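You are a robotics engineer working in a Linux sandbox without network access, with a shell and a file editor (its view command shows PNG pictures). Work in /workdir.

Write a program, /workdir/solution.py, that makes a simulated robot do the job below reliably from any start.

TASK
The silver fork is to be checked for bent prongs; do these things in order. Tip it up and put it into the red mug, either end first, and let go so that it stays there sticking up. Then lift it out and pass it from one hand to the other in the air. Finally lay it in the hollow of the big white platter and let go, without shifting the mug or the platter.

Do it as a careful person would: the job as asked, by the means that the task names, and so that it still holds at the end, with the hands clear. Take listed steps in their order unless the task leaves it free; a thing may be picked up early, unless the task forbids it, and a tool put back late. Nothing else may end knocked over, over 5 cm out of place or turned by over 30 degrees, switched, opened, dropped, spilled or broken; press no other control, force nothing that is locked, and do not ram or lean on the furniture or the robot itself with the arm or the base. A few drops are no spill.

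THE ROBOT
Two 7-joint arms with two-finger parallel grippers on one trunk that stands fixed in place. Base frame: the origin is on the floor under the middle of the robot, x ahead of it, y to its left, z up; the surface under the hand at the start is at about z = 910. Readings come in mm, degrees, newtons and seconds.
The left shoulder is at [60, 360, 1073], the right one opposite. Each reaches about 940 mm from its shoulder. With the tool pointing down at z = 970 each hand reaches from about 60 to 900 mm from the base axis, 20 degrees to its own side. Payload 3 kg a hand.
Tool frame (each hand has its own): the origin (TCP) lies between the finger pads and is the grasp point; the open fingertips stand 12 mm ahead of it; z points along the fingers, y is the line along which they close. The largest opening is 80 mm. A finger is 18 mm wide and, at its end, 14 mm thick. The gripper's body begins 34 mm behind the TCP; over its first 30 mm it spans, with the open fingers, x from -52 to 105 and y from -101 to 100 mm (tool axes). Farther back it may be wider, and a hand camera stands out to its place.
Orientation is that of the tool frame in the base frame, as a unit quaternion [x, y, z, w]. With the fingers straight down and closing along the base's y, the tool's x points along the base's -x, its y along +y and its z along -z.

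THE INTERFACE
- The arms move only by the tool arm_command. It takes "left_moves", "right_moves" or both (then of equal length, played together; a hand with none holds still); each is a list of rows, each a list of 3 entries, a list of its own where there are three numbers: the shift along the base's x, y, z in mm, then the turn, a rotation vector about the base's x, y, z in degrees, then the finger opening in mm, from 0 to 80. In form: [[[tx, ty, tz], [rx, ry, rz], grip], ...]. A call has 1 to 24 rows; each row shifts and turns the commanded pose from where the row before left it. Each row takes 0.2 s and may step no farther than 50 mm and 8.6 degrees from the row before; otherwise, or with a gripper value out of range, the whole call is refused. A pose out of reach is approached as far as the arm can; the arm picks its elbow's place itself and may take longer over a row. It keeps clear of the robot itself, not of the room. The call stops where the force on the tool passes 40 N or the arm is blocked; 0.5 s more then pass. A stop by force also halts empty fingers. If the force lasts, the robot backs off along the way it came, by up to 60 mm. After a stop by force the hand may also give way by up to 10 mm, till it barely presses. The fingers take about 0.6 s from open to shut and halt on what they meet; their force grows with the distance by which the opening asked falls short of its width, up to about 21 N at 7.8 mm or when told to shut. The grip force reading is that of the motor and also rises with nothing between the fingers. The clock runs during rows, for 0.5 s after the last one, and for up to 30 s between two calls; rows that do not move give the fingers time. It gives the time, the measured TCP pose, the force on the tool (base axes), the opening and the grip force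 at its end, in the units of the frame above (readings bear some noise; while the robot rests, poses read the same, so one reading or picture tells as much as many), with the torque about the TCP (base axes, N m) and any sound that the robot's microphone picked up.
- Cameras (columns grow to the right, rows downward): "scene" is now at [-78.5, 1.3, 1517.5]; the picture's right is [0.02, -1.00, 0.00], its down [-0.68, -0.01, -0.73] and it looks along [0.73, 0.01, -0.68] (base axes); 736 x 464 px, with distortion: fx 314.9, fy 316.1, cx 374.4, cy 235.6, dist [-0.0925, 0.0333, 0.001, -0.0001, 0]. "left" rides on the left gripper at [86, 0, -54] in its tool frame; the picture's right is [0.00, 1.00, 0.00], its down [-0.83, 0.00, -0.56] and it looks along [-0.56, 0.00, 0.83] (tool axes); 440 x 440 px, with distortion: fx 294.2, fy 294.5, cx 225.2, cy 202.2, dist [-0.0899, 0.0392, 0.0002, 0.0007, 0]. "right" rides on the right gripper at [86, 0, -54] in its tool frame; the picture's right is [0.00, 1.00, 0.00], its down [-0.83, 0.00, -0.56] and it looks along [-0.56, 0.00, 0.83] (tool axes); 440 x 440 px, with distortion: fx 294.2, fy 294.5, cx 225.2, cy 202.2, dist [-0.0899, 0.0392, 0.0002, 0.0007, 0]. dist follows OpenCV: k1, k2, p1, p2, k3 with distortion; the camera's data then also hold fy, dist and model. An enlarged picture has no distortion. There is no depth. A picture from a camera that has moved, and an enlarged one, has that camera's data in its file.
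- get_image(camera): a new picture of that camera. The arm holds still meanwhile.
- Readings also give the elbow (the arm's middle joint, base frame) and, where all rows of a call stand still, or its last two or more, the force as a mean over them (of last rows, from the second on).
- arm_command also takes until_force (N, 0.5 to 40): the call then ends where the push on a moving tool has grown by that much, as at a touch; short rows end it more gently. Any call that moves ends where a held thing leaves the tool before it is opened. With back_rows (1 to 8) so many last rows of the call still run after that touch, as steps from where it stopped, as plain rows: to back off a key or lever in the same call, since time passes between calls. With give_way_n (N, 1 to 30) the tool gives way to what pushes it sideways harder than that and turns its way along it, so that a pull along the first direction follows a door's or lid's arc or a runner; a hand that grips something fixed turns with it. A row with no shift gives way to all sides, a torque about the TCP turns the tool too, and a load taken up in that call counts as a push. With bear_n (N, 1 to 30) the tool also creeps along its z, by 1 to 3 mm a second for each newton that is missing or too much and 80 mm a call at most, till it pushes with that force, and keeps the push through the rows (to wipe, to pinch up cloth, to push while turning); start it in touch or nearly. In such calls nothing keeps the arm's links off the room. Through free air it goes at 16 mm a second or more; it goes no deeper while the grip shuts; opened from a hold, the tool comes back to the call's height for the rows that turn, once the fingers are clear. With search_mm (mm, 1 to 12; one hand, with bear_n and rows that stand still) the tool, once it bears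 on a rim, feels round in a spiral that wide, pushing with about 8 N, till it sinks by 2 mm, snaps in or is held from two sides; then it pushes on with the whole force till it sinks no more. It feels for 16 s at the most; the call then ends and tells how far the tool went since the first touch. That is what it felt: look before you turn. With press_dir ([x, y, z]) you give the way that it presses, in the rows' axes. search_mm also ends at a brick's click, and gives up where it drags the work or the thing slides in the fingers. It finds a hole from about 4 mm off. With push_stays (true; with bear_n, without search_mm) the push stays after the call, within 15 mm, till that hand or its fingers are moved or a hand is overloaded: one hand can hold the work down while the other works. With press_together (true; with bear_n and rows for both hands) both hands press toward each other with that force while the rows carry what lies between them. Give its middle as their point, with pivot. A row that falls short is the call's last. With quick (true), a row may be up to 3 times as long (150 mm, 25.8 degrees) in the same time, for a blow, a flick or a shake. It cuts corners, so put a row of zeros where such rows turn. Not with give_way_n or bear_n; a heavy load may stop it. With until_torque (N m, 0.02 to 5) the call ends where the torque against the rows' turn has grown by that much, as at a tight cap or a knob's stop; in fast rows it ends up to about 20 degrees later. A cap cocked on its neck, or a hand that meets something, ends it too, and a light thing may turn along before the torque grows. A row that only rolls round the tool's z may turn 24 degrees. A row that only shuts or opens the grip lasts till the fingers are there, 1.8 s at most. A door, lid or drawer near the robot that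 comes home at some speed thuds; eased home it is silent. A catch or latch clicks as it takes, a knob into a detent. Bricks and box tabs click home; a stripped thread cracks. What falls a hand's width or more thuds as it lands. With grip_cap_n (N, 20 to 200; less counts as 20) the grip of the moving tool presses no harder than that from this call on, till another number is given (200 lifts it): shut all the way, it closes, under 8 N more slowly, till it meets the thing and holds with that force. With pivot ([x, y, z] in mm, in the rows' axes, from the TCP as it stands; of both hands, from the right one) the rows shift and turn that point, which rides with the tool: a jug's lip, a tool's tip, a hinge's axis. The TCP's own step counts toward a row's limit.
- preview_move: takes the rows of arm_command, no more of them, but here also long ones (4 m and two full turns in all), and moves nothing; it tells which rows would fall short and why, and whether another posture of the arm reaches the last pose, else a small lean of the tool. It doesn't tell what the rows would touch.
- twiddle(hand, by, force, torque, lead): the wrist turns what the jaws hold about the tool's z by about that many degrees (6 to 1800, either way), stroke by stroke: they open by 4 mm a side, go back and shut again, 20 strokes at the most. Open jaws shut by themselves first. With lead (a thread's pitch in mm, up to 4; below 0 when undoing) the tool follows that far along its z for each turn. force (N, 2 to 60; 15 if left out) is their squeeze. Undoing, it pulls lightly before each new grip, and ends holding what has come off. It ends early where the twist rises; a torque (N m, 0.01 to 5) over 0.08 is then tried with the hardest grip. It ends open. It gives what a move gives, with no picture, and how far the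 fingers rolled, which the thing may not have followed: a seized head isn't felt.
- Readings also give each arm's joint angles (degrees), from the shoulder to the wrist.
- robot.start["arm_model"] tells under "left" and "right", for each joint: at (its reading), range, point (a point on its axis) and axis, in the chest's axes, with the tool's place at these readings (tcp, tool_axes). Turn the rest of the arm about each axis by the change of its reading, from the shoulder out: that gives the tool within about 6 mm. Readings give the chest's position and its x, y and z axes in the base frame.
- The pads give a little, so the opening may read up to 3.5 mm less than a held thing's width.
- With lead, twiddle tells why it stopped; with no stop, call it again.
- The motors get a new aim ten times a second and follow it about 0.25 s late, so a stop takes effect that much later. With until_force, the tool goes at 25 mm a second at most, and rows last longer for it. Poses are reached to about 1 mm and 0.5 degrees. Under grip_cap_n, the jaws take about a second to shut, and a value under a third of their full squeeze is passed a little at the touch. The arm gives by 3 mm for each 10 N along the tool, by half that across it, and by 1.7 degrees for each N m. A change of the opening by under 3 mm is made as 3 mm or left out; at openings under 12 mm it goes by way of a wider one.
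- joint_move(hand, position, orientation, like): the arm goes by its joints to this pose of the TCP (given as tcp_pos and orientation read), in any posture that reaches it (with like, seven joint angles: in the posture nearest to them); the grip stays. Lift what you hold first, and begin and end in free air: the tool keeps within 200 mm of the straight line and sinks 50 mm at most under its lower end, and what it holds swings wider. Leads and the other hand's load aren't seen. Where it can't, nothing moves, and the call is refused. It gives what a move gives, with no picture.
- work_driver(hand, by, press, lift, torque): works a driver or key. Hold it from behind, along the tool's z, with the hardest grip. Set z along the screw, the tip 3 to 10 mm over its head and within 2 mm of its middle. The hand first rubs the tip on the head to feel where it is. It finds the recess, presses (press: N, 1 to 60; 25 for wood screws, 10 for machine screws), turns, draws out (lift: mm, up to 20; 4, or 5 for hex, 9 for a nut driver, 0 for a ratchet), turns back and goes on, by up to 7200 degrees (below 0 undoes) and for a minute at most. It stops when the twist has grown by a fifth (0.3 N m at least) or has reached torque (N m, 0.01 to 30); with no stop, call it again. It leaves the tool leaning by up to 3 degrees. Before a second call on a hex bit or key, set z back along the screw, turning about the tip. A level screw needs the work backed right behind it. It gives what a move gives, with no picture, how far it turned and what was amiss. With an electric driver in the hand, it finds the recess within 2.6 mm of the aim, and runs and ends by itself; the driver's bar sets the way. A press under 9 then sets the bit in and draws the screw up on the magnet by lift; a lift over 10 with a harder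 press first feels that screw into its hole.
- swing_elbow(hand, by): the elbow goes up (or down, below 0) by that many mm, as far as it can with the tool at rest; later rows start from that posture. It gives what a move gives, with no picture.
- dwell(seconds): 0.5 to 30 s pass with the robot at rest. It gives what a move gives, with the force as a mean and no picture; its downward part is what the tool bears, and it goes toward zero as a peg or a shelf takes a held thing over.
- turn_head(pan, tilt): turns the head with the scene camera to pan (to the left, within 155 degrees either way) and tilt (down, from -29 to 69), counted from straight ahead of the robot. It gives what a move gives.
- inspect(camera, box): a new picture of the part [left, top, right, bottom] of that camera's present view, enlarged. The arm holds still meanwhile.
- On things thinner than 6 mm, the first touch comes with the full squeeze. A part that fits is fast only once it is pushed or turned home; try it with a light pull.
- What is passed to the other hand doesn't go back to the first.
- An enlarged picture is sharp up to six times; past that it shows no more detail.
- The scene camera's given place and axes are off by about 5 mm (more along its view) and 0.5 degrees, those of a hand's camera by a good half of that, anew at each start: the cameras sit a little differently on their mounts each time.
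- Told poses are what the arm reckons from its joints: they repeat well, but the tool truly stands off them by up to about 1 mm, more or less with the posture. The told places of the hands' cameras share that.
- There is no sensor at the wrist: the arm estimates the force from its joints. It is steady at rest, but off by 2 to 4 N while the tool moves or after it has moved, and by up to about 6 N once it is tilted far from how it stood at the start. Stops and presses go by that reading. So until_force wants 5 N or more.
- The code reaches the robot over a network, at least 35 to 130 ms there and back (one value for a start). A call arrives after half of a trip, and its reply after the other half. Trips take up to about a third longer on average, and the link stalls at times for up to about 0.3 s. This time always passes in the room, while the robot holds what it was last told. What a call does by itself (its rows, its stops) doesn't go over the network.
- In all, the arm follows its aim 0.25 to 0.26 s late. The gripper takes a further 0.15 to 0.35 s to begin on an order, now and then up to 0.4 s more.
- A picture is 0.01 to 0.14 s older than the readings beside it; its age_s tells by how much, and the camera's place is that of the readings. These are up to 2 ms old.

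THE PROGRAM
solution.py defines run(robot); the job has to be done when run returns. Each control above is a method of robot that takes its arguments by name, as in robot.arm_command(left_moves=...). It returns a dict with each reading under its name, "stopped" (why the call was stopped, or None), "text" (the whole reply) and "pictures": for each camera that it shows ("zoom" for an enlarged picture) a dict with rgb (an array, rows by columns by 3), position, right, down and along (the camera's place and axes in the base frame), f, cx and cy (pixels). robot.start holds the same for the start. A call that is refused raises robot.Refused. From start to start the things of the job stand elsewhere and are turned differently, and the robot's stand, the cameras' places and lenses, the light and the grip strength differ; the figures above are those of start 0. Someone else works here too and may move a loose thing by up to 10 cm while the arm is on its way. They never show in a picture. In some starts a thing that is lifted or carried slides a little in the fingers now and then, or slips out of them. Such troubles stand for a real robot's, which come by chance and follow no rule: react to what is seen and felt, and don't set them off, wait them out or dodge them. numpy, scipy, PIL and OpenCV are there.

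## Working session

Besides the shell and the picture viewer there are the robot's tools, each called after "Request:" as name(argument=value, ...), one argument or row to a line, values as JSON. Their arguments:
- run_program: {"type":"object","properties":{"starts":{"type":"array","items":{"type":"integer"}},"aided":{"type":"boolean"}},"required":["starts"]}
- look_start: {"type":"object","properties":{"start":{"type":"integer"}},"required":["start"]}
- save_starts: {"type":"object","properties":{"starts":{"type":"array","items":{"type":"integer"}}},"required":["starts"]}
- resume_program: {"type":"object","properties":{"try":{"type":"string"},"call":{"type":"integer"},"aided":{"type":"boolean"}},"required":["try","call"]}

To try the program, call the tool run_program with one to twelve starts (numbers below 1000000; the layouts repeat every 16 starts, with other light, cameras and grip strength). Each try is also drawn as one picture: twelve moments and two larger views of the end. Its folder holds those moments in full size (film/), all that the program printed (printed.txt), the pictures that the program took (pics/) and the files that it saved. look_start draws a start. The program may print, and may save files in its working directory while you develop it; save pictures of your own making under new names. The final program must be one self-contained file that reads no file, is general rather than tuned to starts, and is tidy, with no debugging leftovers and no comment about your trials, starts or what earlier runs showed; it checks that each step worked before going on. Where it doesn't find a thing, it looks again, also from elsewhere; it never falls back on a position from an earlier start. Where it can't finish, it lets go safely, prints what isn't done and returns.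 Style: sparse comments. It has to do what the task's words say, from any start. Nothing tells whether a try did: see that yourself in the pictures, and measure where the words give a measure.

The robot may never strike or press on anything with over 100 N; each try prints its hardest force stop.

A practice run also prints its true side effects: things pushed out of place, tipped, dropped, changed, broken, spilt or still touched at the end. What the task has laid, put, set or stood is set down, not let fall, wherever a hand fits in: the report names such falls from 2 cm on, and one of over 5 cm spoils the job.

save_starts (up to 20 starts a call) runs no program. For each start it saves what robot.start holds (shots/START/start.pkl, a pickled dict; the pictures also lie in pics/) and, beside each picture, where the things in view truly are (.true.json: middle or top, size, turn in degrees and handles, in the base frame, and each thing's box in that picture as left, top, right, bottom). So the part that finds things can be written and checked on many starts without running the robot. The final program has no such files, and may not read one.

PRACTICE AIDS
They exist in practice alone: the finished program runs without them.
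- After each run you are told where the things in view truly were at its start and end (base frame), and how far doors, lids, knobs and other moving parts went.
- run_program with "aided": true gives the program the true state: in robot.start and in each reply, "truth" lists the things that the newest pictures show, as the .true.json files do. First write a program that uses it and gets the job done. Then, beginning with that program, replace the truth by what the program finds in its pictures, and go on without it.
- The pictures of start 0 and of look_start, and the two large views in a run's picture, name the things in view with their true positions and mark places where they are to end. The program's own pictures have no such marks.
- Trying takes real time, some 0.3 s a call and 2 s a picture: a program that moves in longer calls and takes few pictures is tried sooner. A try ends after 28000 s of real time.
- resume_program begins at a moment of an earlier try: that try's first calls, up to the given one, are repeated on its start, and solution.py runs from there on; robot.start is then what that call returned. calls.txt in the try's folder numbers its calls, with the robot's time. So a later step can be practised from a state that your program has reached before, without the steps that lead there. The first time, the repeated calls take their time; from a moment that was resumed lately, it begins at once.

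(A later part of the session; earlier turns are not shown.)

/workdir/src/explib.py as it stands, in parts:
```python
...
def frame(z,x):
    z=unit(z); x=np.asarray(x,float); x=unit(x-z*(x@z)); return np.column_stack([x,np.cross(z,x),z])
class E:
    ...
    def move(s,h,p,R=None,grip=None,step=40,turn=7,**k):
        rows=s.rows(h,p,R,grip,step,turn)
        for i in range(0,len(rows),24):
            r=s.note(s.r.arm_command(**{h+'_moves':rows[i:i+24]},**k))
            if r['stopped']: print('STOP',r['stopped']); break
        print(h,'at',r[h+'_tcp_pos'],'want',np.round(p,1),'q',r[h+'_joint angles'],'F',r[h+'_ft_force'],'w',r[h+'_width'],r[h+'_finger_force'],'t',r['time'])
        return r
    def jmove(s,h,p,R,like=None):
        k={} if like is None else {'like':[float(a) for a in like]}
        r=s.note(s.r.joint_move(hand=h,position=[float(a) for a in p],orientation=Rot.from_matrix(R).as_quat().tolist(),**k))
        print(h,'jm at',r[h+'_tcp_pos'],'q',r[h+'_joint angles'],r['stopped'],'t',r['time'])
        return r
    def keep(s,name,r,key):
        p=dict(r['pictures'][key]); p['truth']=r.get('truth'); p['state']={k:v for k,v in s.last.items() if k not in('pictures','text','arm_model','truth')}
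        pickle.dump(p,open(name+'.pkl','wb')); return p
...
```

Request:
run_program(
  starts=[1],
  aided=true,
)

```text
start 1: the program ran to its end; ended at 27 s after 26 calls; force stops 0; side effects: fork is still touched; picture: runs/003_start1/film.png
truly, at the start (base frame, mm): fork middle [622.0, -107.0, 921.0], turned 104.0 degrees; mug top [824.0, -162.0, 917.0], turned 112.0 degrees; serving platter middle [964.0, 137.0, 924.0], turned -170.0 degrees; mug middle [817.0, -145.0, 957.0], turned 112.0 degrees; tea towel middle [878.0, -393.0, 913.0], its own corners [[711.0, -279.0, 911.0], [713.0, -284.0, 913.0], [720.0, -283.0, 914.0], [724.0, -283.0, 916.0]], 27% lying open
truly, at the end (base frame, mm): fork middle [791.0, -171.0, 1011.0], turned 15.0 degrees; serving platter middle [964.0, 137.0, 924.0], turned -170.0 degrees; mug middle [817.0, -145.0, 957.0], turned 112.0 degrees; tea towel middle [878.0, -393.0, 913.0], its own corners [[711.0, -279.0, 911.0], [713.0, -284.0, 913.0], [720.0, -283.0, 914.0], [724.0, -283.0, 916.0]], 27% lying open; top sink unit drawer middle [824.0, -252.0, 786.0], slid to 0.0 (shut 0.0, open 475.0); dish soap middle [1095.0, -200.0, 1022.0], turned 0.0 degrees; second sink unit drawer middle [824.0, -252.0, 641.0], slid to 0.0 (shut 0.0, open 475.0); sponge middle [1100.0, -450.0, 926.0]
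truly, parts that move: top sink unit drawer slides from 0 (shut) to 475 (open) mm: 0 at the start, 0 to 0 on the way, 0 at the end; second sink unit drawer slides from 0 (shut) to 475 (open) mm: 0 at the start, 0 to 0 on the way, 0 at the end
.4, 12.8, 5.6, 107.3, 37.1, 66.8, 71.0] F [0.1, -0.1, -1.4] w 8.1 38.4 t 12.8
lifted {'name': 'fork', 'centre': [621.0, -107.0, 1050.0], 'size': [195.0, 25.0, 22.0], 'yaw': 104.0, 'tilt': 0, 'foot_top_z': [1039.0, 1061.0], 'handles': [[628.0, -134.0, 1047.0]]} [817.0, -145.0, 957.0]
right jm at [800.9, -167.8, 1161.0] q [20.3, 21.3, -13.3, 104.1, -38.1, -12.6, 39.0] None t 16.6
time: 16.6
left_tcp_pos: [449.9, 350.1, 1199.6]
left_orientation: [-0.001, 1.0, 0.001, -0.001]
left_ft_force: [0.2, 1.6, -1.1]
left_ft_torque: [-0.01, 0.02, -0.01]
left_width: 80.1
left_finger_force: 0.1
left_joint angles: [2.1, -30.6, -0.5, 129.8, -0.3, 80.9, 1.8]
left_elbow: [-30.2, 364.0, 1386.9]
above {'name': 'fork', 'centre': [813.0, -164.0, 1125.0], 'size': [195.0, 25.0, 22.0], 'yaw': 14.0, 'tilt': 100, 'foot_top_z': [1027.0, 1223.0], 'handles': [[812.0, -164.0, 1153.0]]} [817.0, -145.0, 957.0]
right at [799.9, -168.3, 1092.6] want [ 800.6 -168.1 1091.3] q [32.4, 29.1, -27.3, 107.2, -29.1, -23.1, 36.6] F [1.1, 2.5, 0.0] w 8.1 38.9 t 17.7
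right at [791.8, -170.5, 1072.4] want [ 780.7 -173.2 1048.4] q [32.2, 31.5, -24.5, 111.1, -14.4, -32.4, 23.0] F [0.4, 0.7, 1.5] w 8.1 38.7 t 18.8
in {'name': 'fork', 'centre': [807.0, -167.0, 1038.0], 'size': [195.0, 25.0, 22.0], 'yaw': 15.0, 'tilt': 105, 'foot_top_z': [941.0, 1134.0], 'handles': [[803.0, -168.0, 1065.0]]} [817.0, -145.0, 957.0]
right at [790.8, -170.8, 1071.2] want [ 780.7 -173.2 1048.4] q [25.9, 30.4, -15.5, 111.8, -8.5, -32.7, 13.9] F [0.0, 2.6, 0.5] w 30.1 0.0 t 20.2
released {'name': 'fork', 'centre': [792.0, -171.0, 1011.0], 'size': [195.0, 25.0, 22.0], 'yaw': 15.0, 'tilt': 113, 'foot_top_z': [917.0, 1105.0], 'handles': [[785.0, -173.0, 1038.0]]} [817.0, -145.0, 957.0]
released+1 {'name': 'fork', 'centre': [792.0, -171.0, 1011.0], 'size': [195.0, 25.0, 22.0], 'yaw': 15.0, 'tilt': 113, 'foot_top_z': [917.0, 1105.0], 'handles': [[785.0, -173.0, 1038.0]]} [817.0, -145.0, 957.0]
right at [788.9, -170.5, 1071.3] want [ 724.1 -187.8 1061.9] q [15.0, 29.3, -0.6, 112.6, -0.4, -32.5, 0.6] F [1.1, 2.2, 0.9] w 30.1 0.0 t 23.0
clear {'name': 'fork', 'centre': [790.0, -171.0, 1011.0], 'size': [195.0, 25.0, 22.0], 'yaw': 15.0, 'tilt': 113, 'foot_top_z': [917.0, 1105.0], 'handles': [[783.0, -173.0, 1038.0]]} [817.0, -145.0, 957.0]
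clear+3 {'name': 'fork', 'centre': [791.0, -171.0, 1011.0], 'size': [195.0, 25.0, 22.0], 'yaw': 15.0, 'tilt': 113, 'foot_top_z': [917.0, 1105.0], 'handles': [[784.0, -173.0, 1038.0]]} [817.0, -145.0, 957.0]
```

```bash
cd /workdir; head -24 runs/003_start1/printed.txt | cut -c1-220 | grep -v '^left_'
```

```text
left at [450.1, 349.7, 1199.1] want [ 450  350 1200] q [2.1, -30.7, -0.5, 130.0, -0.2, 80.7, 1.7] F [0.2, 0.4, -0.9] w 80.1 0.0 t 1.4
right at [630.6, -144.0, 1006.3] want [ 631.2 -143.9 1006. ] q [6.7, 16.1, 5.8, 109.9, 38.6, 61.8, 67.2] F [0.3, -1.1, -1.6] w 29.9 0.1 t 4.3
right at [630.9, -143.8, 934.8] want [ 631.2 -143.9  934. ] q [6.8, 22.1, 6.5, 112.1, 41.3, 54.4, 61.7] F [-1.8, -1.1, 0.8] w 29.9 0.2 t 5.3
STOP stopped in row 13 (right hand): the force on the tool changed by as much as was asked; the commanded pose now lies on the row's line, as far along as the tool got
right at [631.5, -144.1, 925.2] want [ 631.2 -143.9  920. ] q [6.8, 23.2, 6.5, 111.8, 41.4, 54.1, 61.5] F [0.2, -0.8, 0.9] w 29.9 0.0 t 8.4
time: 8.4
[631.5, -144.0, 925.2] [0.3, -0.9, 0.6]
right at [631.2, -144.0, 926.7] want [ 631.5 -144.   926.7] q [6.8, 23.0, 6.5, 111.8, 41.4, 54.3, 61.6] F [0.8, -1.4, 0.6] w 29.9 0.0 t 10.2
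right at [631.2, -144.0, 926.6] want [ 631.2 -144.   926.7] q [6.8, 23.0, 6.5, 111.8, 41.4, 54.3, 61.6] F [1.1, -1.5, 0.7] w 8.1 38.9 t 11.4
closed {'name': 'fork', 'centre': [622.0, -107.0, 921.0], 'size': [195.0, 25.0, 22.0], 'yaw': 104.0, 'tilt': 0, 'foot_top_z': [910.0, 932.0], 'handles': [[629.0, -134.0, 917.0]]} [817.0, -145.0, 957.0]
[[ 8.200e-01 -0.000e+00  5.700e-01 -3.813e+01]
 [-0.000e+00 -1.000e+00  0.000e+00  2.000e-02]
 [ 5.700e-01 -0.000e+00 -8.200e-01  1.660e+01]
 [ 0.000e+00  0.000e+00  0.000e+00  1.000e+00]]
right at [630.6, -143.9, 1055.9] want [ 631.2 -144.  1056.6] q [6.4, 12.8, 5.6, 107.3, 37.1, 66.8, 71.0] F [0.1, -0.1, -1.4] w 8.1 38.4 t 12.8
lifted {'name': 'fork', 'centre': [621.0, -107.0, 1050.0], 'size': [195.0, 25.0, 22.0], 'yaw': 104.0, 'tilt': 0, 'foot_top_z': [1039.0, 1061.0], 'handles': [[628.0, -134.0, 1047.0]]} [817.0, -145.0, 957.0]
right jm at [800.9, -167.8, 1161.0] q [20.3, 21.3, -13.3, 104.1, -38.1, -12.6, 39.0] None t 16.6
time: 16.6
```

View /workdir/runs/003_start1/film.png

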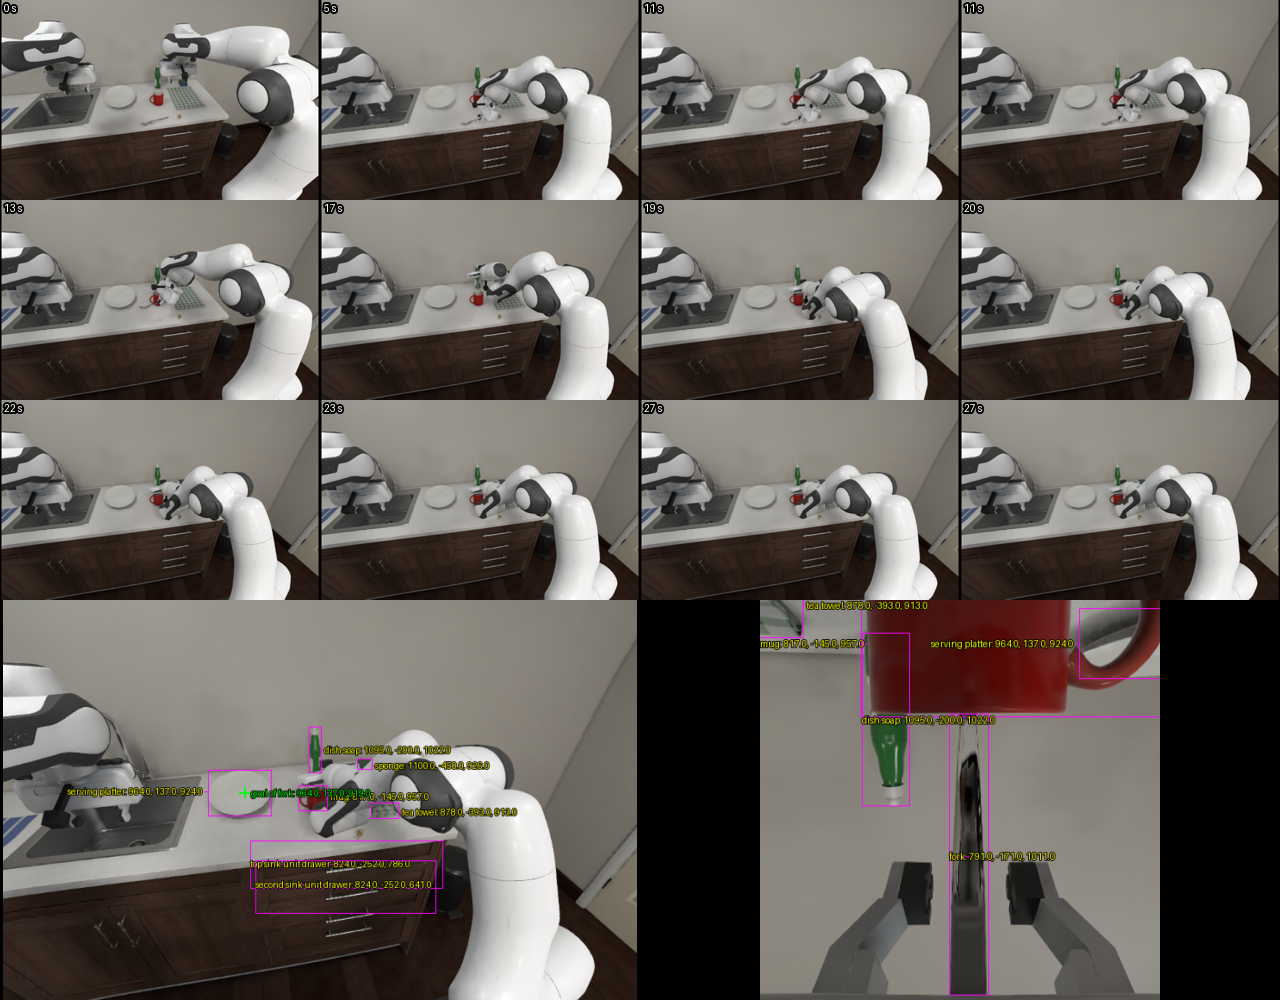

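```bash
cd /workdir; cat > src/a_base.py <<'EOF'
"""Stand the fork in the red mug, pass it from hand to hand, and lay it in the white platter.

Lengths are in mm, angles in degrees, and poses are 4 x 4 matrices in the base frame.
"""
from collections import namedtuple
from itertools import product

import cv2
import numpy as np
from numpy.linalg import inv, norm
from scipy.spatial.transform import Rotation

COUNTER = 910.0
X, Y, Z = np.eye(3)

MUG_RADIUS, MUG_INNER, MUG_HEIGHT, MUG_FLOOR = 39.0, 35.5, 95.0, 7.0
MUG_HANDLE = np.array([[46, 0, 82], [60, 0, 80], [70, 0, 69], [73, 0, 55], [69, 0, 40],
                       [59, 0, 28], [46, 0, 22]], float)
PLATTER_AXES, PLATTER_HEIGHT, PLATTER_FLOOR = np.array([180.0, 123.0]), 28.0, 9.0
PLATTER_HOLLOW = 0.58
BOTTLE_RADIUS, BOTTLE_HEIGHT = 45.0, 230.0

# The fork's frame: x toward the prongs, z out of its face, the origin under its middle.
# Columns: place along x, height of the spine, half width.
FORK_PROFILE = np.array([
    [-97.5, 3.5, 1.5], [-96, 3.3, 3.6], [-92, 3.0, 5.2], [-78, 2.5, 5.1], [-60, 4.5, 4.7],
    [-40, 7.2, 4.2], [-20, 9.7, 3.3], [0, 11.6, 2.5], [10, 12.2, 2.4], [16, 12.0, 3.0],
    [22, 11.0, 5.3], [30, 8.5, 9.0], [40, 5.0, 11.5], [47, 3.0, 12.0], [60, 1.7, 11.8],
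    [70, 4.0, 11.7], [80, 9.5, 11.6], [90, 16.0, 11.5], [97.5, 21.0, 11.4]])

OPEN, SHUT, EMPTY_WIDTH = 32.0, 0.0, 2.0


class Setback(Exception):
    """A step did not work; the job goes on from what is then seen."""


class NoPlan(Setback):
    """No reachable and clear way to do a step."""


# ---------------------------------------------------------------- geometry

def unit(v):
    return v / np.maximum(norm(v, axis=-1, keepdims=True), 1e-9)


def shift(v):
    pose = np.eye(4)
    pose[:3, 3] = v
    return pose


def turn(v):
    pose = np.eye(4)
    pose[:3, :3] = Rotation.from_rotvec(v, degrees=True).as_matrix()
    return pose


def upright(x, y, yaw, height=0.0):
    return shift([x, y, COUNTER + height]) @ turn(Z * yaw)


def apply(pose, points):
    moved = np.atleast_2d(points) @ pose[..., :3, :3].swapaxes(-1, -2) + pose[..., None, :3, 3]
    return moved[..., 0, :] if np.ndim(points) == 1 else moved


def difference(start, goal):
    """Shift and rotation vector, in base axes, that lead from one pose to another."""
    rotation = Rotation.from_matrix(goal[..., :3, :3] @ start[..., :3, :3].swapaxes(-1, -2))
    return goal[..., :3, 3] - start[..., :3, 3], rotation.as_rotvec(degrees=True)


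def heading(v):
    return np.degrees(np.arctan2(v[1], v[0]))


def spine(s):
    s = np.asarray(s, float)
    return np.stack([s, 0 * s, np.interp(s, FORK_PROFILE[:, 0], FORK_PROFILE[:, 1])], -1)


def half_width(s):
    return np.interp(s, FORK_PROFILE[:, 0], FORK_PROFILE[:, 2])


def balls(xs, ys, zs, radius):
    return np.array([[*centre, radius] for centre in product(xs, ys, zs)], float)


def carry(pose, spheres):
    centres = apply(pose, spheres[:, :3])
    return np.concatenate([centres, np.broadcast_to(spheres[:, 3:], centres[..., :1].shape)], -1)


def gap_between(some, others):
    apart = norm(some[..., :, None, :3] - others[..., None, :, :3], axis=-1)
    return (apart - some[..., :, None, 3] - others[..., None, :, 3]).min((-1, -2))


def finger_balls(opening):
    tips, knuckles = opening / 2 + 7, opening / 2 + 14
    return np.vstack([balls([-3, 3], [-tips, tips], [5, -5], 7.5),
                      balls([0], [-knuckles, knuckles], [-17, -28], 12)])


STATIONS = np.linspace(-97.5, 97.5, 27)
FORK_BALLS = np.column_stack([spine(STATIONS), half_width(STATIONS)])
HAND_BALLS = np.vstack([
    balls([-10, 10], np.linspace(-90, 90, 11), [-44], 11.5),
    balls([0], np.linspace(-84, 84, 8), [-62, -86], 22),
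    balls([-40], [-8, 8], [-58, -72], 14),
    balls([93], [0], [-66], 21), balls([65], [0], [-80], 10), balls([45], [0], [-90], 12),
    balls([0], [-65, 65], [-118], 24), balls([0], [0], [-130, -165, -205, -250], 49)])


def fork_moved(before, after):
    return norm(apply(before, FORK_BALLS[:, :3]) - apply(after, FORK_BALLS[:, :3]), axis=1).max()


class World:
    """Where the things were last seen, and how near a body comes to them."""

    def __init__(self):
        self.mug = self.platter = self.bottle = self.fork = None
        self.spots = np.zeros((0, 3))

    def platter_radius(self, points):
        return norm(apply(inv(self.platter), points)[..., :2] / PLATTER_AXES, axis=-1)

    def surface(self, points):
        if self.platter is None:
            return np.full(points.shape[:-1], COUNTER)
        return COUNTER + np.interp(self.platter_radius(points), [PLATTER_HOLLOW, 1, 1.001],
                                   [PLATTER_FLOOR, PLATTER_HEIGHT, 0])

    def thing_gap(self, spheres):
        points, radii = spheres[..., :3], spheres[..., 3]
        gaps = [np.full(radii.shape[:-1], 500.0)]
        for pose, radius, height in ((self.mug, MUG_RADIUS, MUG_HEIGHT),
                                     (self.bottle, BOTTLE_RADIUS, BOTTLE_HEIGHT)):
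            if pose is not None:
                aside = norm(points[..., :2] - pose[:2, 3], axis=-1) - radius
                above = points[..., 2] - pose[2, 3] - height
                gaps.append((np.hypot(aside.clip(0), above.clip(0)) - radii).min(-1))
        if self.mug is not None:
            gaps.append(gap_between(spheres, carry(self.mug, np.insert(MUG_HANDLE, 3, 8, 1))))
        if self.platter is not None:
            aside = (self.platter_radius(points) - 1) * PLATTER_AXES[1]
            above = points[..., 2] - COUNTER - PLATTER_HEIGHT
            gaps.append((np.hypot(aside, above) - radii).min(-1))
        return np.min(gaps, 0)

    def gap(self, spheres):
        above = spheres[..., 2] - spheres[..., 3] - self.surface(spheres[..., :3])
        return np.minimum(above.min(-1), self.thing_gap(spheres))

    def fork_in_mug(self):
        low, high = sorted(apply(self.fork, spine([-97.5, 97.5])), key=lambda end: end[2])
        return (norm(low[:2] - self.mug[:2, 3]) < MUG_RADIUS + 5 and low[2] < COUNTER + 35
                and high[2] > COUNTER + MUG_HEIGHT + 30)

    def fork_in_hollow(self):
        points = apply(self.fork, spine([0, -97.5, 97.5]))
        radii = self.platter_radius(points)
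        return radii[0] < 0.4 and radii.max() < 0.95 and points[:, 2].max() < COUNTER + 50


EOF
cat > src/b_arm.py <<'EOF'
# ---------------------------------------------------------------- arms

Plan = namedtuple("Plan", "index poses posture cost")


class Chain:
    """An arm's kinematics, for many postures at once."""

    ELBOW_STRETCHED = 38.0

    def __init__(self, model, chest):
        self.home = np.array(model["at"], float)
        self.low, self.high = np.array(model["range"], float).T
        self.low[3] = self.ELBOW_STRETCHED
        self.points = apply(chest, np.array(model["point"], float))
        self.axes = unit(np.array(model["axis"], float)) @ chest[:3, :3].T
        tool = shift(model["tcp"])
        tool[:3, :3] = np.transpose(model["tool_axes"])
        self.tool = chest @ tool

    def forward(self, postures):
        pose = np.tile(np.eye(4), (len(postures), 1, 1))
        points, axes = [], []
        for point, axis, angle in zip(self.points, self.axes, (postures - self.home).T):
            points.append(apply(pose, point))
            axes.append(pose[:, :3, :3] @ axis)
            joint = np.tile(np.eye(4), (len(postures), 1, 1))
            joint[:, :3, :3] = Rotation.from_rotvec(np.outer(angle, axis), degrees=True).as_matrix()
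            joint[:, :3, 3] = point - joint[:, :3, :3] @ point
            pose = pose @ joint
        return pose @ self.tool, np.stack(points, 1), np.stack(axes, 1)

    def strain(self, postures):
        """Cost of nearness to the joint limits and of a twisted arm, and its slope."""
        under, over = np.exp((self.low - postures) / 12), np.exp((postures - self.high) / 12)
        twist = np.array([0, 0, 1, 0, 0.3, 0, 0]) * postures / 150 ** 2
        return (under + over + twist * postures).sum(-1), (over - under) / 12 + 2 * twist

    def solve(self, goals, postures, steps=40):
        """Postures for the goals, and their strain (infinite where a goal isn't reached)."""
        lever = 250.0
        for step in range(steps):
            tool, points, axes = self.forward(postures)
            offset, rotation = difference(tool, goals)
            error = np.hstack([np.degrees(offset / lever), rotation])
            sweep = np.cross(axes, tool[:, None, :3, 3] - points) / lever
            columns = np.concatenate([sweep, axes], -1)
            ease = (-150 * self.strain(postures)[1]).clip(-5, 5) * (step < steps - 5)
            rest = error - np.einsum("nj,njk->nk", ease, columns)
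            damped = columns.swapaxes(1, 2) @ columns + 1e-3 * np.eye(6)
            change = ease + (columns @ np.linalg.solve(damped, rest[..., None]))[..., 0]
            change /= np.maximum(np.abs(change).max(1, keepdims=True) / 20, 1)
            postures = (postures + change).clip(self.low + 5, self.high - 5)
        reached = (norm(offset, axis=1) < 1) & (norm(rotation, axis=1) < 0.5)
        return postures, np.where(reached, self.strain(postures)[0], np.inf)

    def body(self, postures):
        """Spheres that cover the hand, the wrist and the forearm."""
        tool, points, axes = self.forward(postures)
        elbow, wrist = points[:, 3], points[:, 4]
        back = axes[:, 4] * np.sign(((elbow - wrist) * axes[:, 4]).sum(-1, keepdims=True))
        forearm = np.tile(np.eye(4), (len(postures), 1, 1))
        forearm[:, :3] = np.stack([back, axes[:, 5], np.cross(back, axes[:, 5]), wrist], -1)
        links = np.vstack([balls([0, 60, 120, 180], [-65, 0, 65], [0], 56),
                           balls([240, 300, 360], [0], [0], 70)])
        return np.concatenate([carry(tool, HAND_BALLS), carry(forearm, links)], 1)


class Link:
    """The robot's controls, and its latest readings."""

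    def __init__(self, robot):
        self.robot = robot
        self.readings = dict(robot.start)

    def call(self, control, **arguments):
        try:
            reply = getattr(self.robot, control)(**arguments)
        except self.robot.Refused as refusal:
            raise Setback(f"{control} was refused: {refusal}") from refusal
        self.readings.update(reply)
        return reply


class Hand:
    def __init__(self, link, world, name):
        self.link, self.world, self.name = link, world, name
        chest = shift(link.readings["chest position"])
        chest[:3, :3] = np.transpose(link.readings["chest axes"])
        self.chain = Chain(link.readings["arm_model"][name], chest)
        self.shoulder = self.chain.points[1]
        self.side = np.sign(self.shoulder[1])
        self.opening = float(np.clip(round(self.width), 0, 80))
        self.other = None
        self.held = None  # the fork's pose in the tool frame

    @property
    def pose(self):
        pose = shift(self.link.readings[f"{self.name}_tcp_pos"])
        pose[:3, :3] = Rotation.from_quat(self.link.readings[f"{self.name}_orientation"]).as_matrix()
        return pose

    @property
    def posture(self):
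        return np.array(self.link.readings[f"{self.name}_joint angles"], float)

    @property
    def width(self):
        return self.link.readings[f"{self.name}_width"]

    def body(self):
        return np.vstack([self.chain.body(self.posture[None])[0],
                          carry(self.pose, finger_balls(self.width))])

    def weigh(self, paths, clear=6.0):
        """For each path of tool poses, its cost and the best posture to begin it in."""
        paths = np.asarray(paths)
        costs, firsts = np.full(len(paths), np.inf), np.zeros((len(paths), 7))
        poses = np.concatenate([paths, (paths[:, 1:] + paths[:, :-1]) / 2], 1)
        hand = carry(poses, HAND_BALLS)
        fingers = self.world.thing_gap(carry(poses, finger_balls(OPEN))).min(1)
        things = np.minimum(self.world.thing_gap(hand).min(1), fingers + 5)
        usable = np.flatnonzero(np.minimum(self.world.gap(hand).min(1), things) > clear)
        if not len(usable):
            return costs, firsts
        rolls = np.linspace(self.chain.low[6] + 45, self.chain.high[6] - 45, 3)
        for seed in [self.posture] + [[15, 15, 0, 105, 0, 60, roll] for roll in rolls]:
            first, strain = self.chain.solve(paths[usable, 0], np.tile(seed, (len(usable), 1)))
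            postures = first
            for goals in paths[usable].swapaxes(0, 1):
                postures, further = self.chain.solve(goals, postures, steps=10)
                links = self.chain.body(postures)[:, len(HAND_BALLS):]
                strain = np.where(self.world.gap(links) > 10, np.maximum(strain, further), np.inf)
            cost = (strain + np.abs(first - self.posture).max(1) / 1500
                    + 2 * np.exp(-things[usable] / 10))
            better = cost < costs[usable]
            costs[usable[better]], firsts[usable[better]] = cost[better], first[better]
        return costs, firsts

    def choose(self, paths, dislikes, purpose):
        costs, firsts = self.weigh(paths)
        costs = costs + dislikes
        best = int(np.argmin(costs))
        if not np.isfinite(costs[best]):
            raise NoPlan(f"the {self.name} hand has no way to {purpose}")
        return Plan(best, list(paths[best]), firsts[best], costs[best])

    def check(self, reply, goal=None):
        if self.held is not None and self.width < EMPTY_WIDTH:
            self.held = None
            raise Setback(f"the fork slipped out of the {self.name} hand")
        if goal is not None:
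            offset, rotation = difference(self.pose, goal)
            if norm(offset) > 5 or norm(rotation) > 3:
                raise Setback(f"the {self.name} hand fell short: {reply['stopped']}")

    def rows(self, goals, step):
        rows = []
        for start, goal in zip([self.pose, *goals], goals):
            offset, rotation = difference(start, goal)
            count = int(max(norm(offset) / step, norm(rotation) / 6)) + 1
            rows += [[(offset / count).tolist(), (rotation / count).tolist(), self.opening]] * count
        return rows

    def play(self, rows, **options):
        for first in range(0, len(rows), 24):
            moves = {f"{self.name}_moves": rows[first:first + 24]}
            reply = self.link.call("arm_command", **moves, **options)
            self.check(reply)
            if reply["stopped"]:
                break
        return reply

    def pause(self, count):
        return [[[0, 0, 0], [0, 0, 0], self.opening]] * count

    def glide(self, *goals, step=20.0):
        """Straight moves through the goals."""
        self.check(self.play(self.rows(goals, step) + self.pause(1)), goals[-1])

    def touch_down(self, depth):
        rows = self.rows([shift(-Z * depth) @ self.pose], 1.5)
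        return self.play(rows, until_force=6)["stopped"] is not None

    def grip(self, opening):
        self.opening = opening
        self.play(self.pause(4))

    def travel(self, goal, posture):
        """A move by the joints through free air, over whatever stands in the way."""
        load = finger_balls(self.opening)
        if self.held is not None:
            load = np.vstack([load, carry(self.held, FORK_BALLS)])
        others = self.other.body()
        if self.other.held is not None:
            others = np.vstack([others, carry(self.other.pose @ self.other.held, FORK_BALLS)])
        elif self.world.fork is not None:
            others = np.vstack([others, carry(self.world.fork, FORK_BALLS)])
        best, best_gap = None, -np.inf
        for route in self.routes(goal, posture):
            postures = np.vstack([np.linspace(a, b, 16) for a, b in zip(route, route[1:])])
            tools = self.chain.forward(postures)[0]
            body = np.concatenate([self.chain.body(postures), carry(tools, load)], 1)
            gaps = np.minimum(self.world.gap(body), gap_between(body, others))
            spare = gaps.min() - min(35, gaps[0] - 3, gaps[-1] - 3)
            if spare >= 0 or gaps.min() > max(best_gap, 10):
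                best, best_gap = route, gaps.min()
            if spare >= 0:
                break
        if best is None:
            raise NoPlan(f"the {self.name} arm has no clear route")
        stops = np.vstack([np.linspace(a, b, int(np.abs(b - a).max() / 75) + 2)[1:]
                           for a, b in zip(best, best[1:])])
        for stop, pose in zip(stops, [*self.chain.forward(stops)[0][:-1], goal]):
            reply = self.link.call(
                "joint_move", hand=self.name, position=pose[:3, 3].tolist(), like=stop.tolist(),
                orientation=Rotation.from_matrix(pose[:3, :3]).as_quat().tolist())
            self.check(reply, pose)

    def routes(self, goal, posture):
        def raised(pose, seed, rise):
            inward = unit((self.shoulder - pose[:3, 3]) * (X + Y))
            goals = np.array([shift((Z + inward * k) * rise) @ pose for k in (0, 0.5, 1)])
            postures, strain = self.chain.solve(goals, np.tile(seed, (3, 1)))
            return list(postures[np.isfinite(strain)][:1]) if rise else []

        for leave, arrive in sorted(product((0, 60, 130, 200), repeat=2), key=sum):
            yield [self.posture, *raised(self.pose, self.posture, leave),
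                   *raised(goal, posture, arrive), posture]

    def go(self, goal):
        offset, rotation = difference(self.pose, goal)
        if norm(offset) > 3 or norm(rotation) > 2:
            self.travel(goal, self.choose([[goal]], 0, "get there").posture)


# ---------------------------------------------------------------- ways to hold and set the fork

def grasp(s, slant, flip, depth):
    """Tool pose in the fork's frame, closing across the handle at s.

    At slant 0 the fingers point at the prongs, at 90 onto the face. The spine passes
    depth ahead of the TCP, and flip (0 or 180) picks the camera's side.
    """
    outward = Z * np.sign(np.sin(np.radians(slant)))
    return shift(spine(s) + outward * depth) @ turn(Y * (90 + slant)) @ turn(Z * flip)


def fingertip_drop(tool):
    """How far the lowest corner of the fingers lies under the TCP."""
    return 12 * abs(tool[2, 2]) + 9 * abs(tool[2, 0])


def lying_grasp(world, fork, s, slant, flip):
    point = apply(fork, spine(s))
    tool = turn(Z * heading(fork[:, 0])) @ turn(Y * (90 + slant)) @ turn(Z * flip)
    lowest = max(point[2] - 9, world.surface(point) + 1)
    tool[:3, 3] = [point[0], point[1], lowest + fingertip_drop(tool)]
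    return tool


def leaning_fork(mug, bearing, roll, foot):
    """The fork with its prongs on the mug's floor, foot off the axis, and its neck at the rim."""
    leans = np.arange(0.0, 50.0)
    poses = np.array([shift([-foot, 0, MUG_FLOOR + 4]) @ turn(Y * (90 + lean)) @ turn(X * roll)
                      @ shift(-spine(97.5)) for lean in leans])
    lines = apply(poses, spine(STATIONS[::-1]))
    at_rim = np.array([np.interp(MUG_HEIGHT, line[:, 2], line[:, 0]) for line in lines])
    return shift(mug[:3, 3]) @ turn(Z * bearing) @ poses[np.abs(at_rim - MUG_INNER + 5).argmin()]


def way_out_of_mug(mug, fork):
    """Shifts that bring a standing fork's lower end to the middle of the mouth, then above it."""
    down = -np.sign(fork[2, 0])
    end = apply(fork, spine([97.5 * down, 58 * down]))
    middle = (mug[:3, 3] - end.mean(0)) * (X + Y) + Z * (COUNTER + MUG_HEIGHT - end[0, 2])
    return shift(middle - Z * 35), shift(middle + Z * 35)


def backed_off(tool, fork, distance):
    """The tool drawn off the fork's handle, back along its fingers and away from the prongs."""
    return shift(-distance * unit(tool[:3, 2] + 0.6 * fork[:3, 0])) @ tool


def watch_pose(eye, target):
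    """The tool pose that puts its camera at eye, looking at target."""
    sight = unit(np.subtract(target, eye))
    dip = np.degrees(np.arcsin(-sight[2]))
    return (shift(eye) @ turn(Z * heading(sight)) @ turn(Y * (90 + dip + 34))
            @ shift([-86, 0, 54]))


EOF
cat > tmp/t1.py <<'EOF'
import pickle,time,json,sys
exec(open('src/a_base.py').read()+open('src/b_arm.py').read())
s=pickle.load(open('shots/1/start.pkl','rb'))
class R: start=s
w=World(); h=Hand(Link(R),w,'right'); l=Hand(Link(R),w,'left')
for q,p in [([6.8, 23.0, 6.5, 111.8, 41.4, 54.3, 61.6],[631.2, -144.0, 926.7]),([32.2, 31.5, -24.5, 111.1, -14.4, -32.4, 23.0],[791.8, -170.5, 1072.4]),([-21.4, -16.9, 45.5, 158.1, -22.7, -8.3, 37.2],[501.9, -136.5, 1018.9])]:
    print(h.chain.forward(np.array([q]))[0][0,:3,3]-p)
print(l.chain.forward(np.array([[30.9, -22.2, -20.1, 131.3, 52.6, 66.7, -99.3]]))[0][0,:3,3]-[499.3, 156.5, 1211.7])
print(watch_pose([400,0,1200],[700,0,910]).round(2))
w.mug=upright(0,0,0)
for roll in (0,180):
  for foot in (24,12,0,-10):
    F=leaning_fork(w.mug,0,roll,foot); a,b=way_out_of_mug(w.mug,F)
    ss=np.linspace(-97.5,97.5,100); pts=spine(ss)+Y*half_width(ss)[:,None]
    g=[]
    for M in list(np.linspace(F,a@F,8))+list(np.linspace(a@F,b@F,8))[1:4]:
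        P=apply(M,pts); P=P[P[:,2]<1006]; g.append(35.5-1.4-norm(P[:,:2],axis=1).max())
    print(roll,foot,'lean',np.degrees(np.arccos(-F[2,0])).round(),'face z',F[2,2].round(2),np.round(g))
for mug in [(687,-178),(735,-7),(824,-162),(896,-177),(952,-97),(1000,-100)]:
  w.mug=upright(*mug,104)
  for slant,flip in [(55,180),(70,180),(90,180),(65,0),(90,0)]:
    G=grasp(-42,slant,flip,8); t=time.time()
    opts=list(product(range(0,360,15),(0,180),(24,12,0,-10)))
    paths=[]
    for o in opts:
        F=leaning_fork(w.mug,*o);a,b=way_out_of_mug(w.mug,F);paths.append([b@F@G,a@F@G,F@G,backed_off(F@G,F,70)])
    t1=time.time();c,q=h.weigh(paths); c=c+np.array([(24-o[2])/60 for o in opts]);i=np.argsort(c)[:3]
    print(mug,slant,flip,'camx',G[0,0].round(2),np.isfinite(c).sum(),[(opts[k],round(float(c[k]),2)) for k in i],q[i[0]].round(),round(t1-t,1),round(time.time()-t1,1))
EOF
python3 tmp/t1.py
```

```text
[ 0.19350984 -0.37405506  0.22755991]
[-0.16979895  0.29956435  0.28364129]
[0.20726171 0.3810939  0.20866101]
[-0.00935629  0.02052313 -0.26862801]
[[-9.80000e-01  0.00000e+00  2.10000e-01  4.95330e+02]
 [ 0.00000e+00  1.00000e+00  0.00000e+00  0.00000e+00]
 [-2.10000e-01  0.00000e+00 -9.80000e-01  1.16501e+03]
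 [ 0.00000e+00  0.00000e+00  0.00000e+00  1.00000e+00]]
0 24 lean 38.0 face z -0.62 [ 5.  7.  9. 14. 17. 19. 21. 22. 22. 22. 22.]
0 12 lean 32.0 face z -0.53 [ 5.  7. 10. 15. 19. 21. 22. 22. 22. 22. 22.]
0 0 lean 26.0 face z -0.44 [ 3.  7. 11. 16. 19. 22. 22. 22. 22. 22. 23.]
0 -10 lean 20.0 face z -0.34 [ 3.  7. 12. 17. 20. 22. 22. 22. 22. 22. 22.]
180 24 lean 27.0 face z 0.45 [ 5.  8.  9. 10. 11. 10. 10. 10. 13. 13. 13.]
180 12 lean 21.0 face z 0.36 [ 4.  7.  9.  9. 10. 10. 11. 13. 14. 14. 14.]
180 0 lean 14.0 face z 0.24 [ 2.  4.  6.  8.  9. 11. 13. 16. 16. 16. 16.]
180 -10 lean 8.0 face z 0.14 [-3.  0.  3.  6.  9. 12. 14. 17. 17. 17. 17.]
(687, -178) 55 180 camx 0.82 98 [((30, 180, 24), 0.13), ((15, 180, 24), 0.13), ((0, 180, 24), 0.13)] [ 16.  11.   0. 100.  10.  42. -19.] 0.5 0.9
(687, -178) 70 180 camx 0.94 70 [((270, 0, 12), 0.47), ((285, 0, 12), 0.5), ((255, 0, 12), 0.51)] [ -15.   24.    6.  102.   92.  103. -125.] 0.3 0.7
(687, -178) 90 180 camx 1.0 5 [((270, 0, -10), 1.28), ((285, 0, -10), 1.3), ((255, 0, -10), 1.32)] [ -16.   25.   10.  103.   98.  105. -126.] 0.4 0.3
(687, -178) 65 0 camx -0.91 114 [((285, 180, 24), 0.19), ((300, 180, 24), 0.19), ((120, 180, 24), 0.19)] [ 23.  19.  -0.  85. -38.  84. -76.] 0.4 0.7
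(687, -178) 90 0 camx -1.0 72 [((285, 180, 24), 0.6), ((105, 180, 24), 0.6), ((300, 180, 24), 0.61)] [ 31.  22.  -4.  87. -59.  91. -68.] 0.5 0.6
(735, -7) 55 180 camx 0.82 67 [((30, 180, 24), 0.22), ((15, 180, 24), 0.22), ((45, 180, 24), 0.23)] [27. 34.  0. 66.  1. 52. -3.] 0.4 1.1
(735, -7) 70 180 camx 0.94 59 [((30, 180, 24), 0.49), ((45, 180, 24), 0.49), ((15, 180, 24), 0.49)] [28. 28. -1. 83.  4. 26. -5.] 0.5 0.9
(735, -7) 90 180 camx 1.0 4 [((270, 0, -10), 1.32), ((255, 0, -10), 1.37), ((240, 0, -10), 1.5)] [  -6.   35.   20.   89.  103.   87. -126.] 0.5 0.4
(735, -7) 65 0 camx -0.91 83 [((0, 180, 24), 0.25), ((345, 180, 24), 0.26), ((15, 180, 24), 0.26)] [  30.   30.   -2.   75.  -24.   43. -139.] 0.5 1.1
(735, -7) 90 0 camx -1.0 55 [((330, 180, 24), 0.65), ((345, 180, 24), 0.66), ((315, 180, 24), 0.69)] [ 43.  31. -13.  78. -62.  55. -86.] 0.5 0.8
(824, -162) 55 180 camx 0.82 56 [((255, 0, 24), 0.35), ((15, 180, 12), 0.38), ((240, 0, 24), 0.39)] [ -15.   34.   14.   85.   91.   78. -119.] 0.5 1.1
(824, -162) 70 180 camx 0.94 53 [((15, 180, 24), 0.51), ((30, 180, 24), 0.51), ((0, 180, 24), 0.51)] [19. 34. -6. 74.  6. 30. -4.] 0.5 0.9
(824, -162) 90 180 camx 1.0 5 [((255, 0, -10), 1.33), ((240, 0, -10), 1.38), ((225, 0, -10), 1.52)] [ -16.   38.   18.   84.  105.   84. -125.] 0.5 0.4
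(824, -162) 65 0 camx -0.91 76 [((0, 180, 24), 0.31), ((345, 180, 24), 0.32), ((135, 0, 24), 0.34)] [  16.   36.   -3.   67.  -12.   41. -159.] 0.5 1.0
(824, -162) 90 0 camx -1.0 51 [((330, 180, 24), 0.67), ((345, 180, 24), 0.7), ((315, 180, 24), 0.7)] [ 22.  33.  -7.  75. -65.  42. -93.] 0.5 0.8
(896, -177) 55 180 camx 0.82 35 [((240, 0, 24), 0.39), ((225, 0, 24), 0.46), ((240, 0, 12), 0.52)] [ -15.   36.   18.   81.   98.   61. -122.] 0.5 1.1
(896, -177) 70 180 camx 0.94 32 [((240, 0, 12), 0.57), ((225, 0, 12), 0.65), ((240, 0, 0), 0.73)] [ -16.   39.   20.   80.  106.   65. -127.] 0.5 0.9
(896, -177) 90 180 camx 1.0 4 [((240, 0, -10), 1.39), ((225, 0, -10), 1.47), ((210, 0, -10), 1.8)] [ -15.   43.   22.   76.  111.   68. -131.] 0.6 0.6
(896, -177) 65 0 camx -0.91 43 [((240, 0, 24), 0.4), ((150, 0, 24), 0.41), ((135, 0, 24), 0.44)] [-16.  38.  18.  82. 107.  68.  52.] 0.5 1.5
(896, -177) 90 0 camx -1.0 35 [((0, 180, 24), 0.83), ((345, 180, 24), 0.88), ((15, 180, 24), 0.91)] [  19.   49.  -13.   58.  -19.   12. -148.] 0.5 0.8
(952, -97) 55 180 camx 0.82 20 [((225, 0, 24), 0.54), ((240, 0, 24), 0.63), ((225, 0, 12), 0.65)] [  -2.   41.   17.   72.  115.   37. -131.] 0.5 1.1
(952, -97) 70 180 camx 0.94 12 [((225, 0, 12), 0.73), ((240, 0, 12), 0.84), ((225, 0, 0), 0.87)] [  -5.   44.   22.   70.  122.   42. -140.] 0.5 0.9
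(952, -97) 90 180 camx 1.0 3 [((225, 0, -10), 1.58), ((240, 0, -10), 1.84), ((210, 0, -10), 1.88)] [  -5.   51.   27.   62.  124.   46. -145.] 0.5 0.4
(952, -97) 65 0 camx -0.91 23 [((165, 0, 24), 0.54), ((225, 0, 24), 0.56), ((165, 0, 12), 0.67)] [  40.   44.  -22.   72. -119.   47.  -41.] 0.5 1.1
(952, -97) 90 0 camx -1.0 6 [((165, 0, -10), 1.12), ((225, 0, -10), 1.12), ((180, 0, -10), 1.28)] [  37.   52.  -25.   60. -120.   48.  -39.] 0.5 0.8
(1000, -100) 55 180 camx 0.82 8 [((210, 0, 24), 1.07), ((225, 0, 12), 1.24), ((210, 0, 12), 1.24)] [   7.   49.   14.   54.  131.   19. -143.] 0.5 1.1
(1000, -100) 70 180 camx 0.94 1 [((210, 0, 12), 1.2), ((0, 0, 24), inf), ((0, 0, 0), inf)] [  -1.   55.   29.   51.  135.   24. -159.] 0.5 0.9
(1000, -100) 90 180 camx 1.0 0 [((0, 0, 24), inf), ((0, 0, 12), inf), ((0, 0, 0), inf)] [0. 0. 0. 0. 0. 0. 0.] 0.5 0.4
(1000, -100) 65 0 camx -0.91 4 [((180, 0, 24), 0.98), ((210, 0, 24), 0.99), ((180, 0, 12), 1.15)] [  34.   51.  -28.   58. -138.   30.  -20.] 0.5 1.0
(1000, -100) 90 0 camx -1.0 0 [((0, 0, 24), inf), ((0, 0, 12), inf), ((0, 0, 0), inf)] [0. 0. 0. 0. 0. 0. 0.] 0.5 0.8
```

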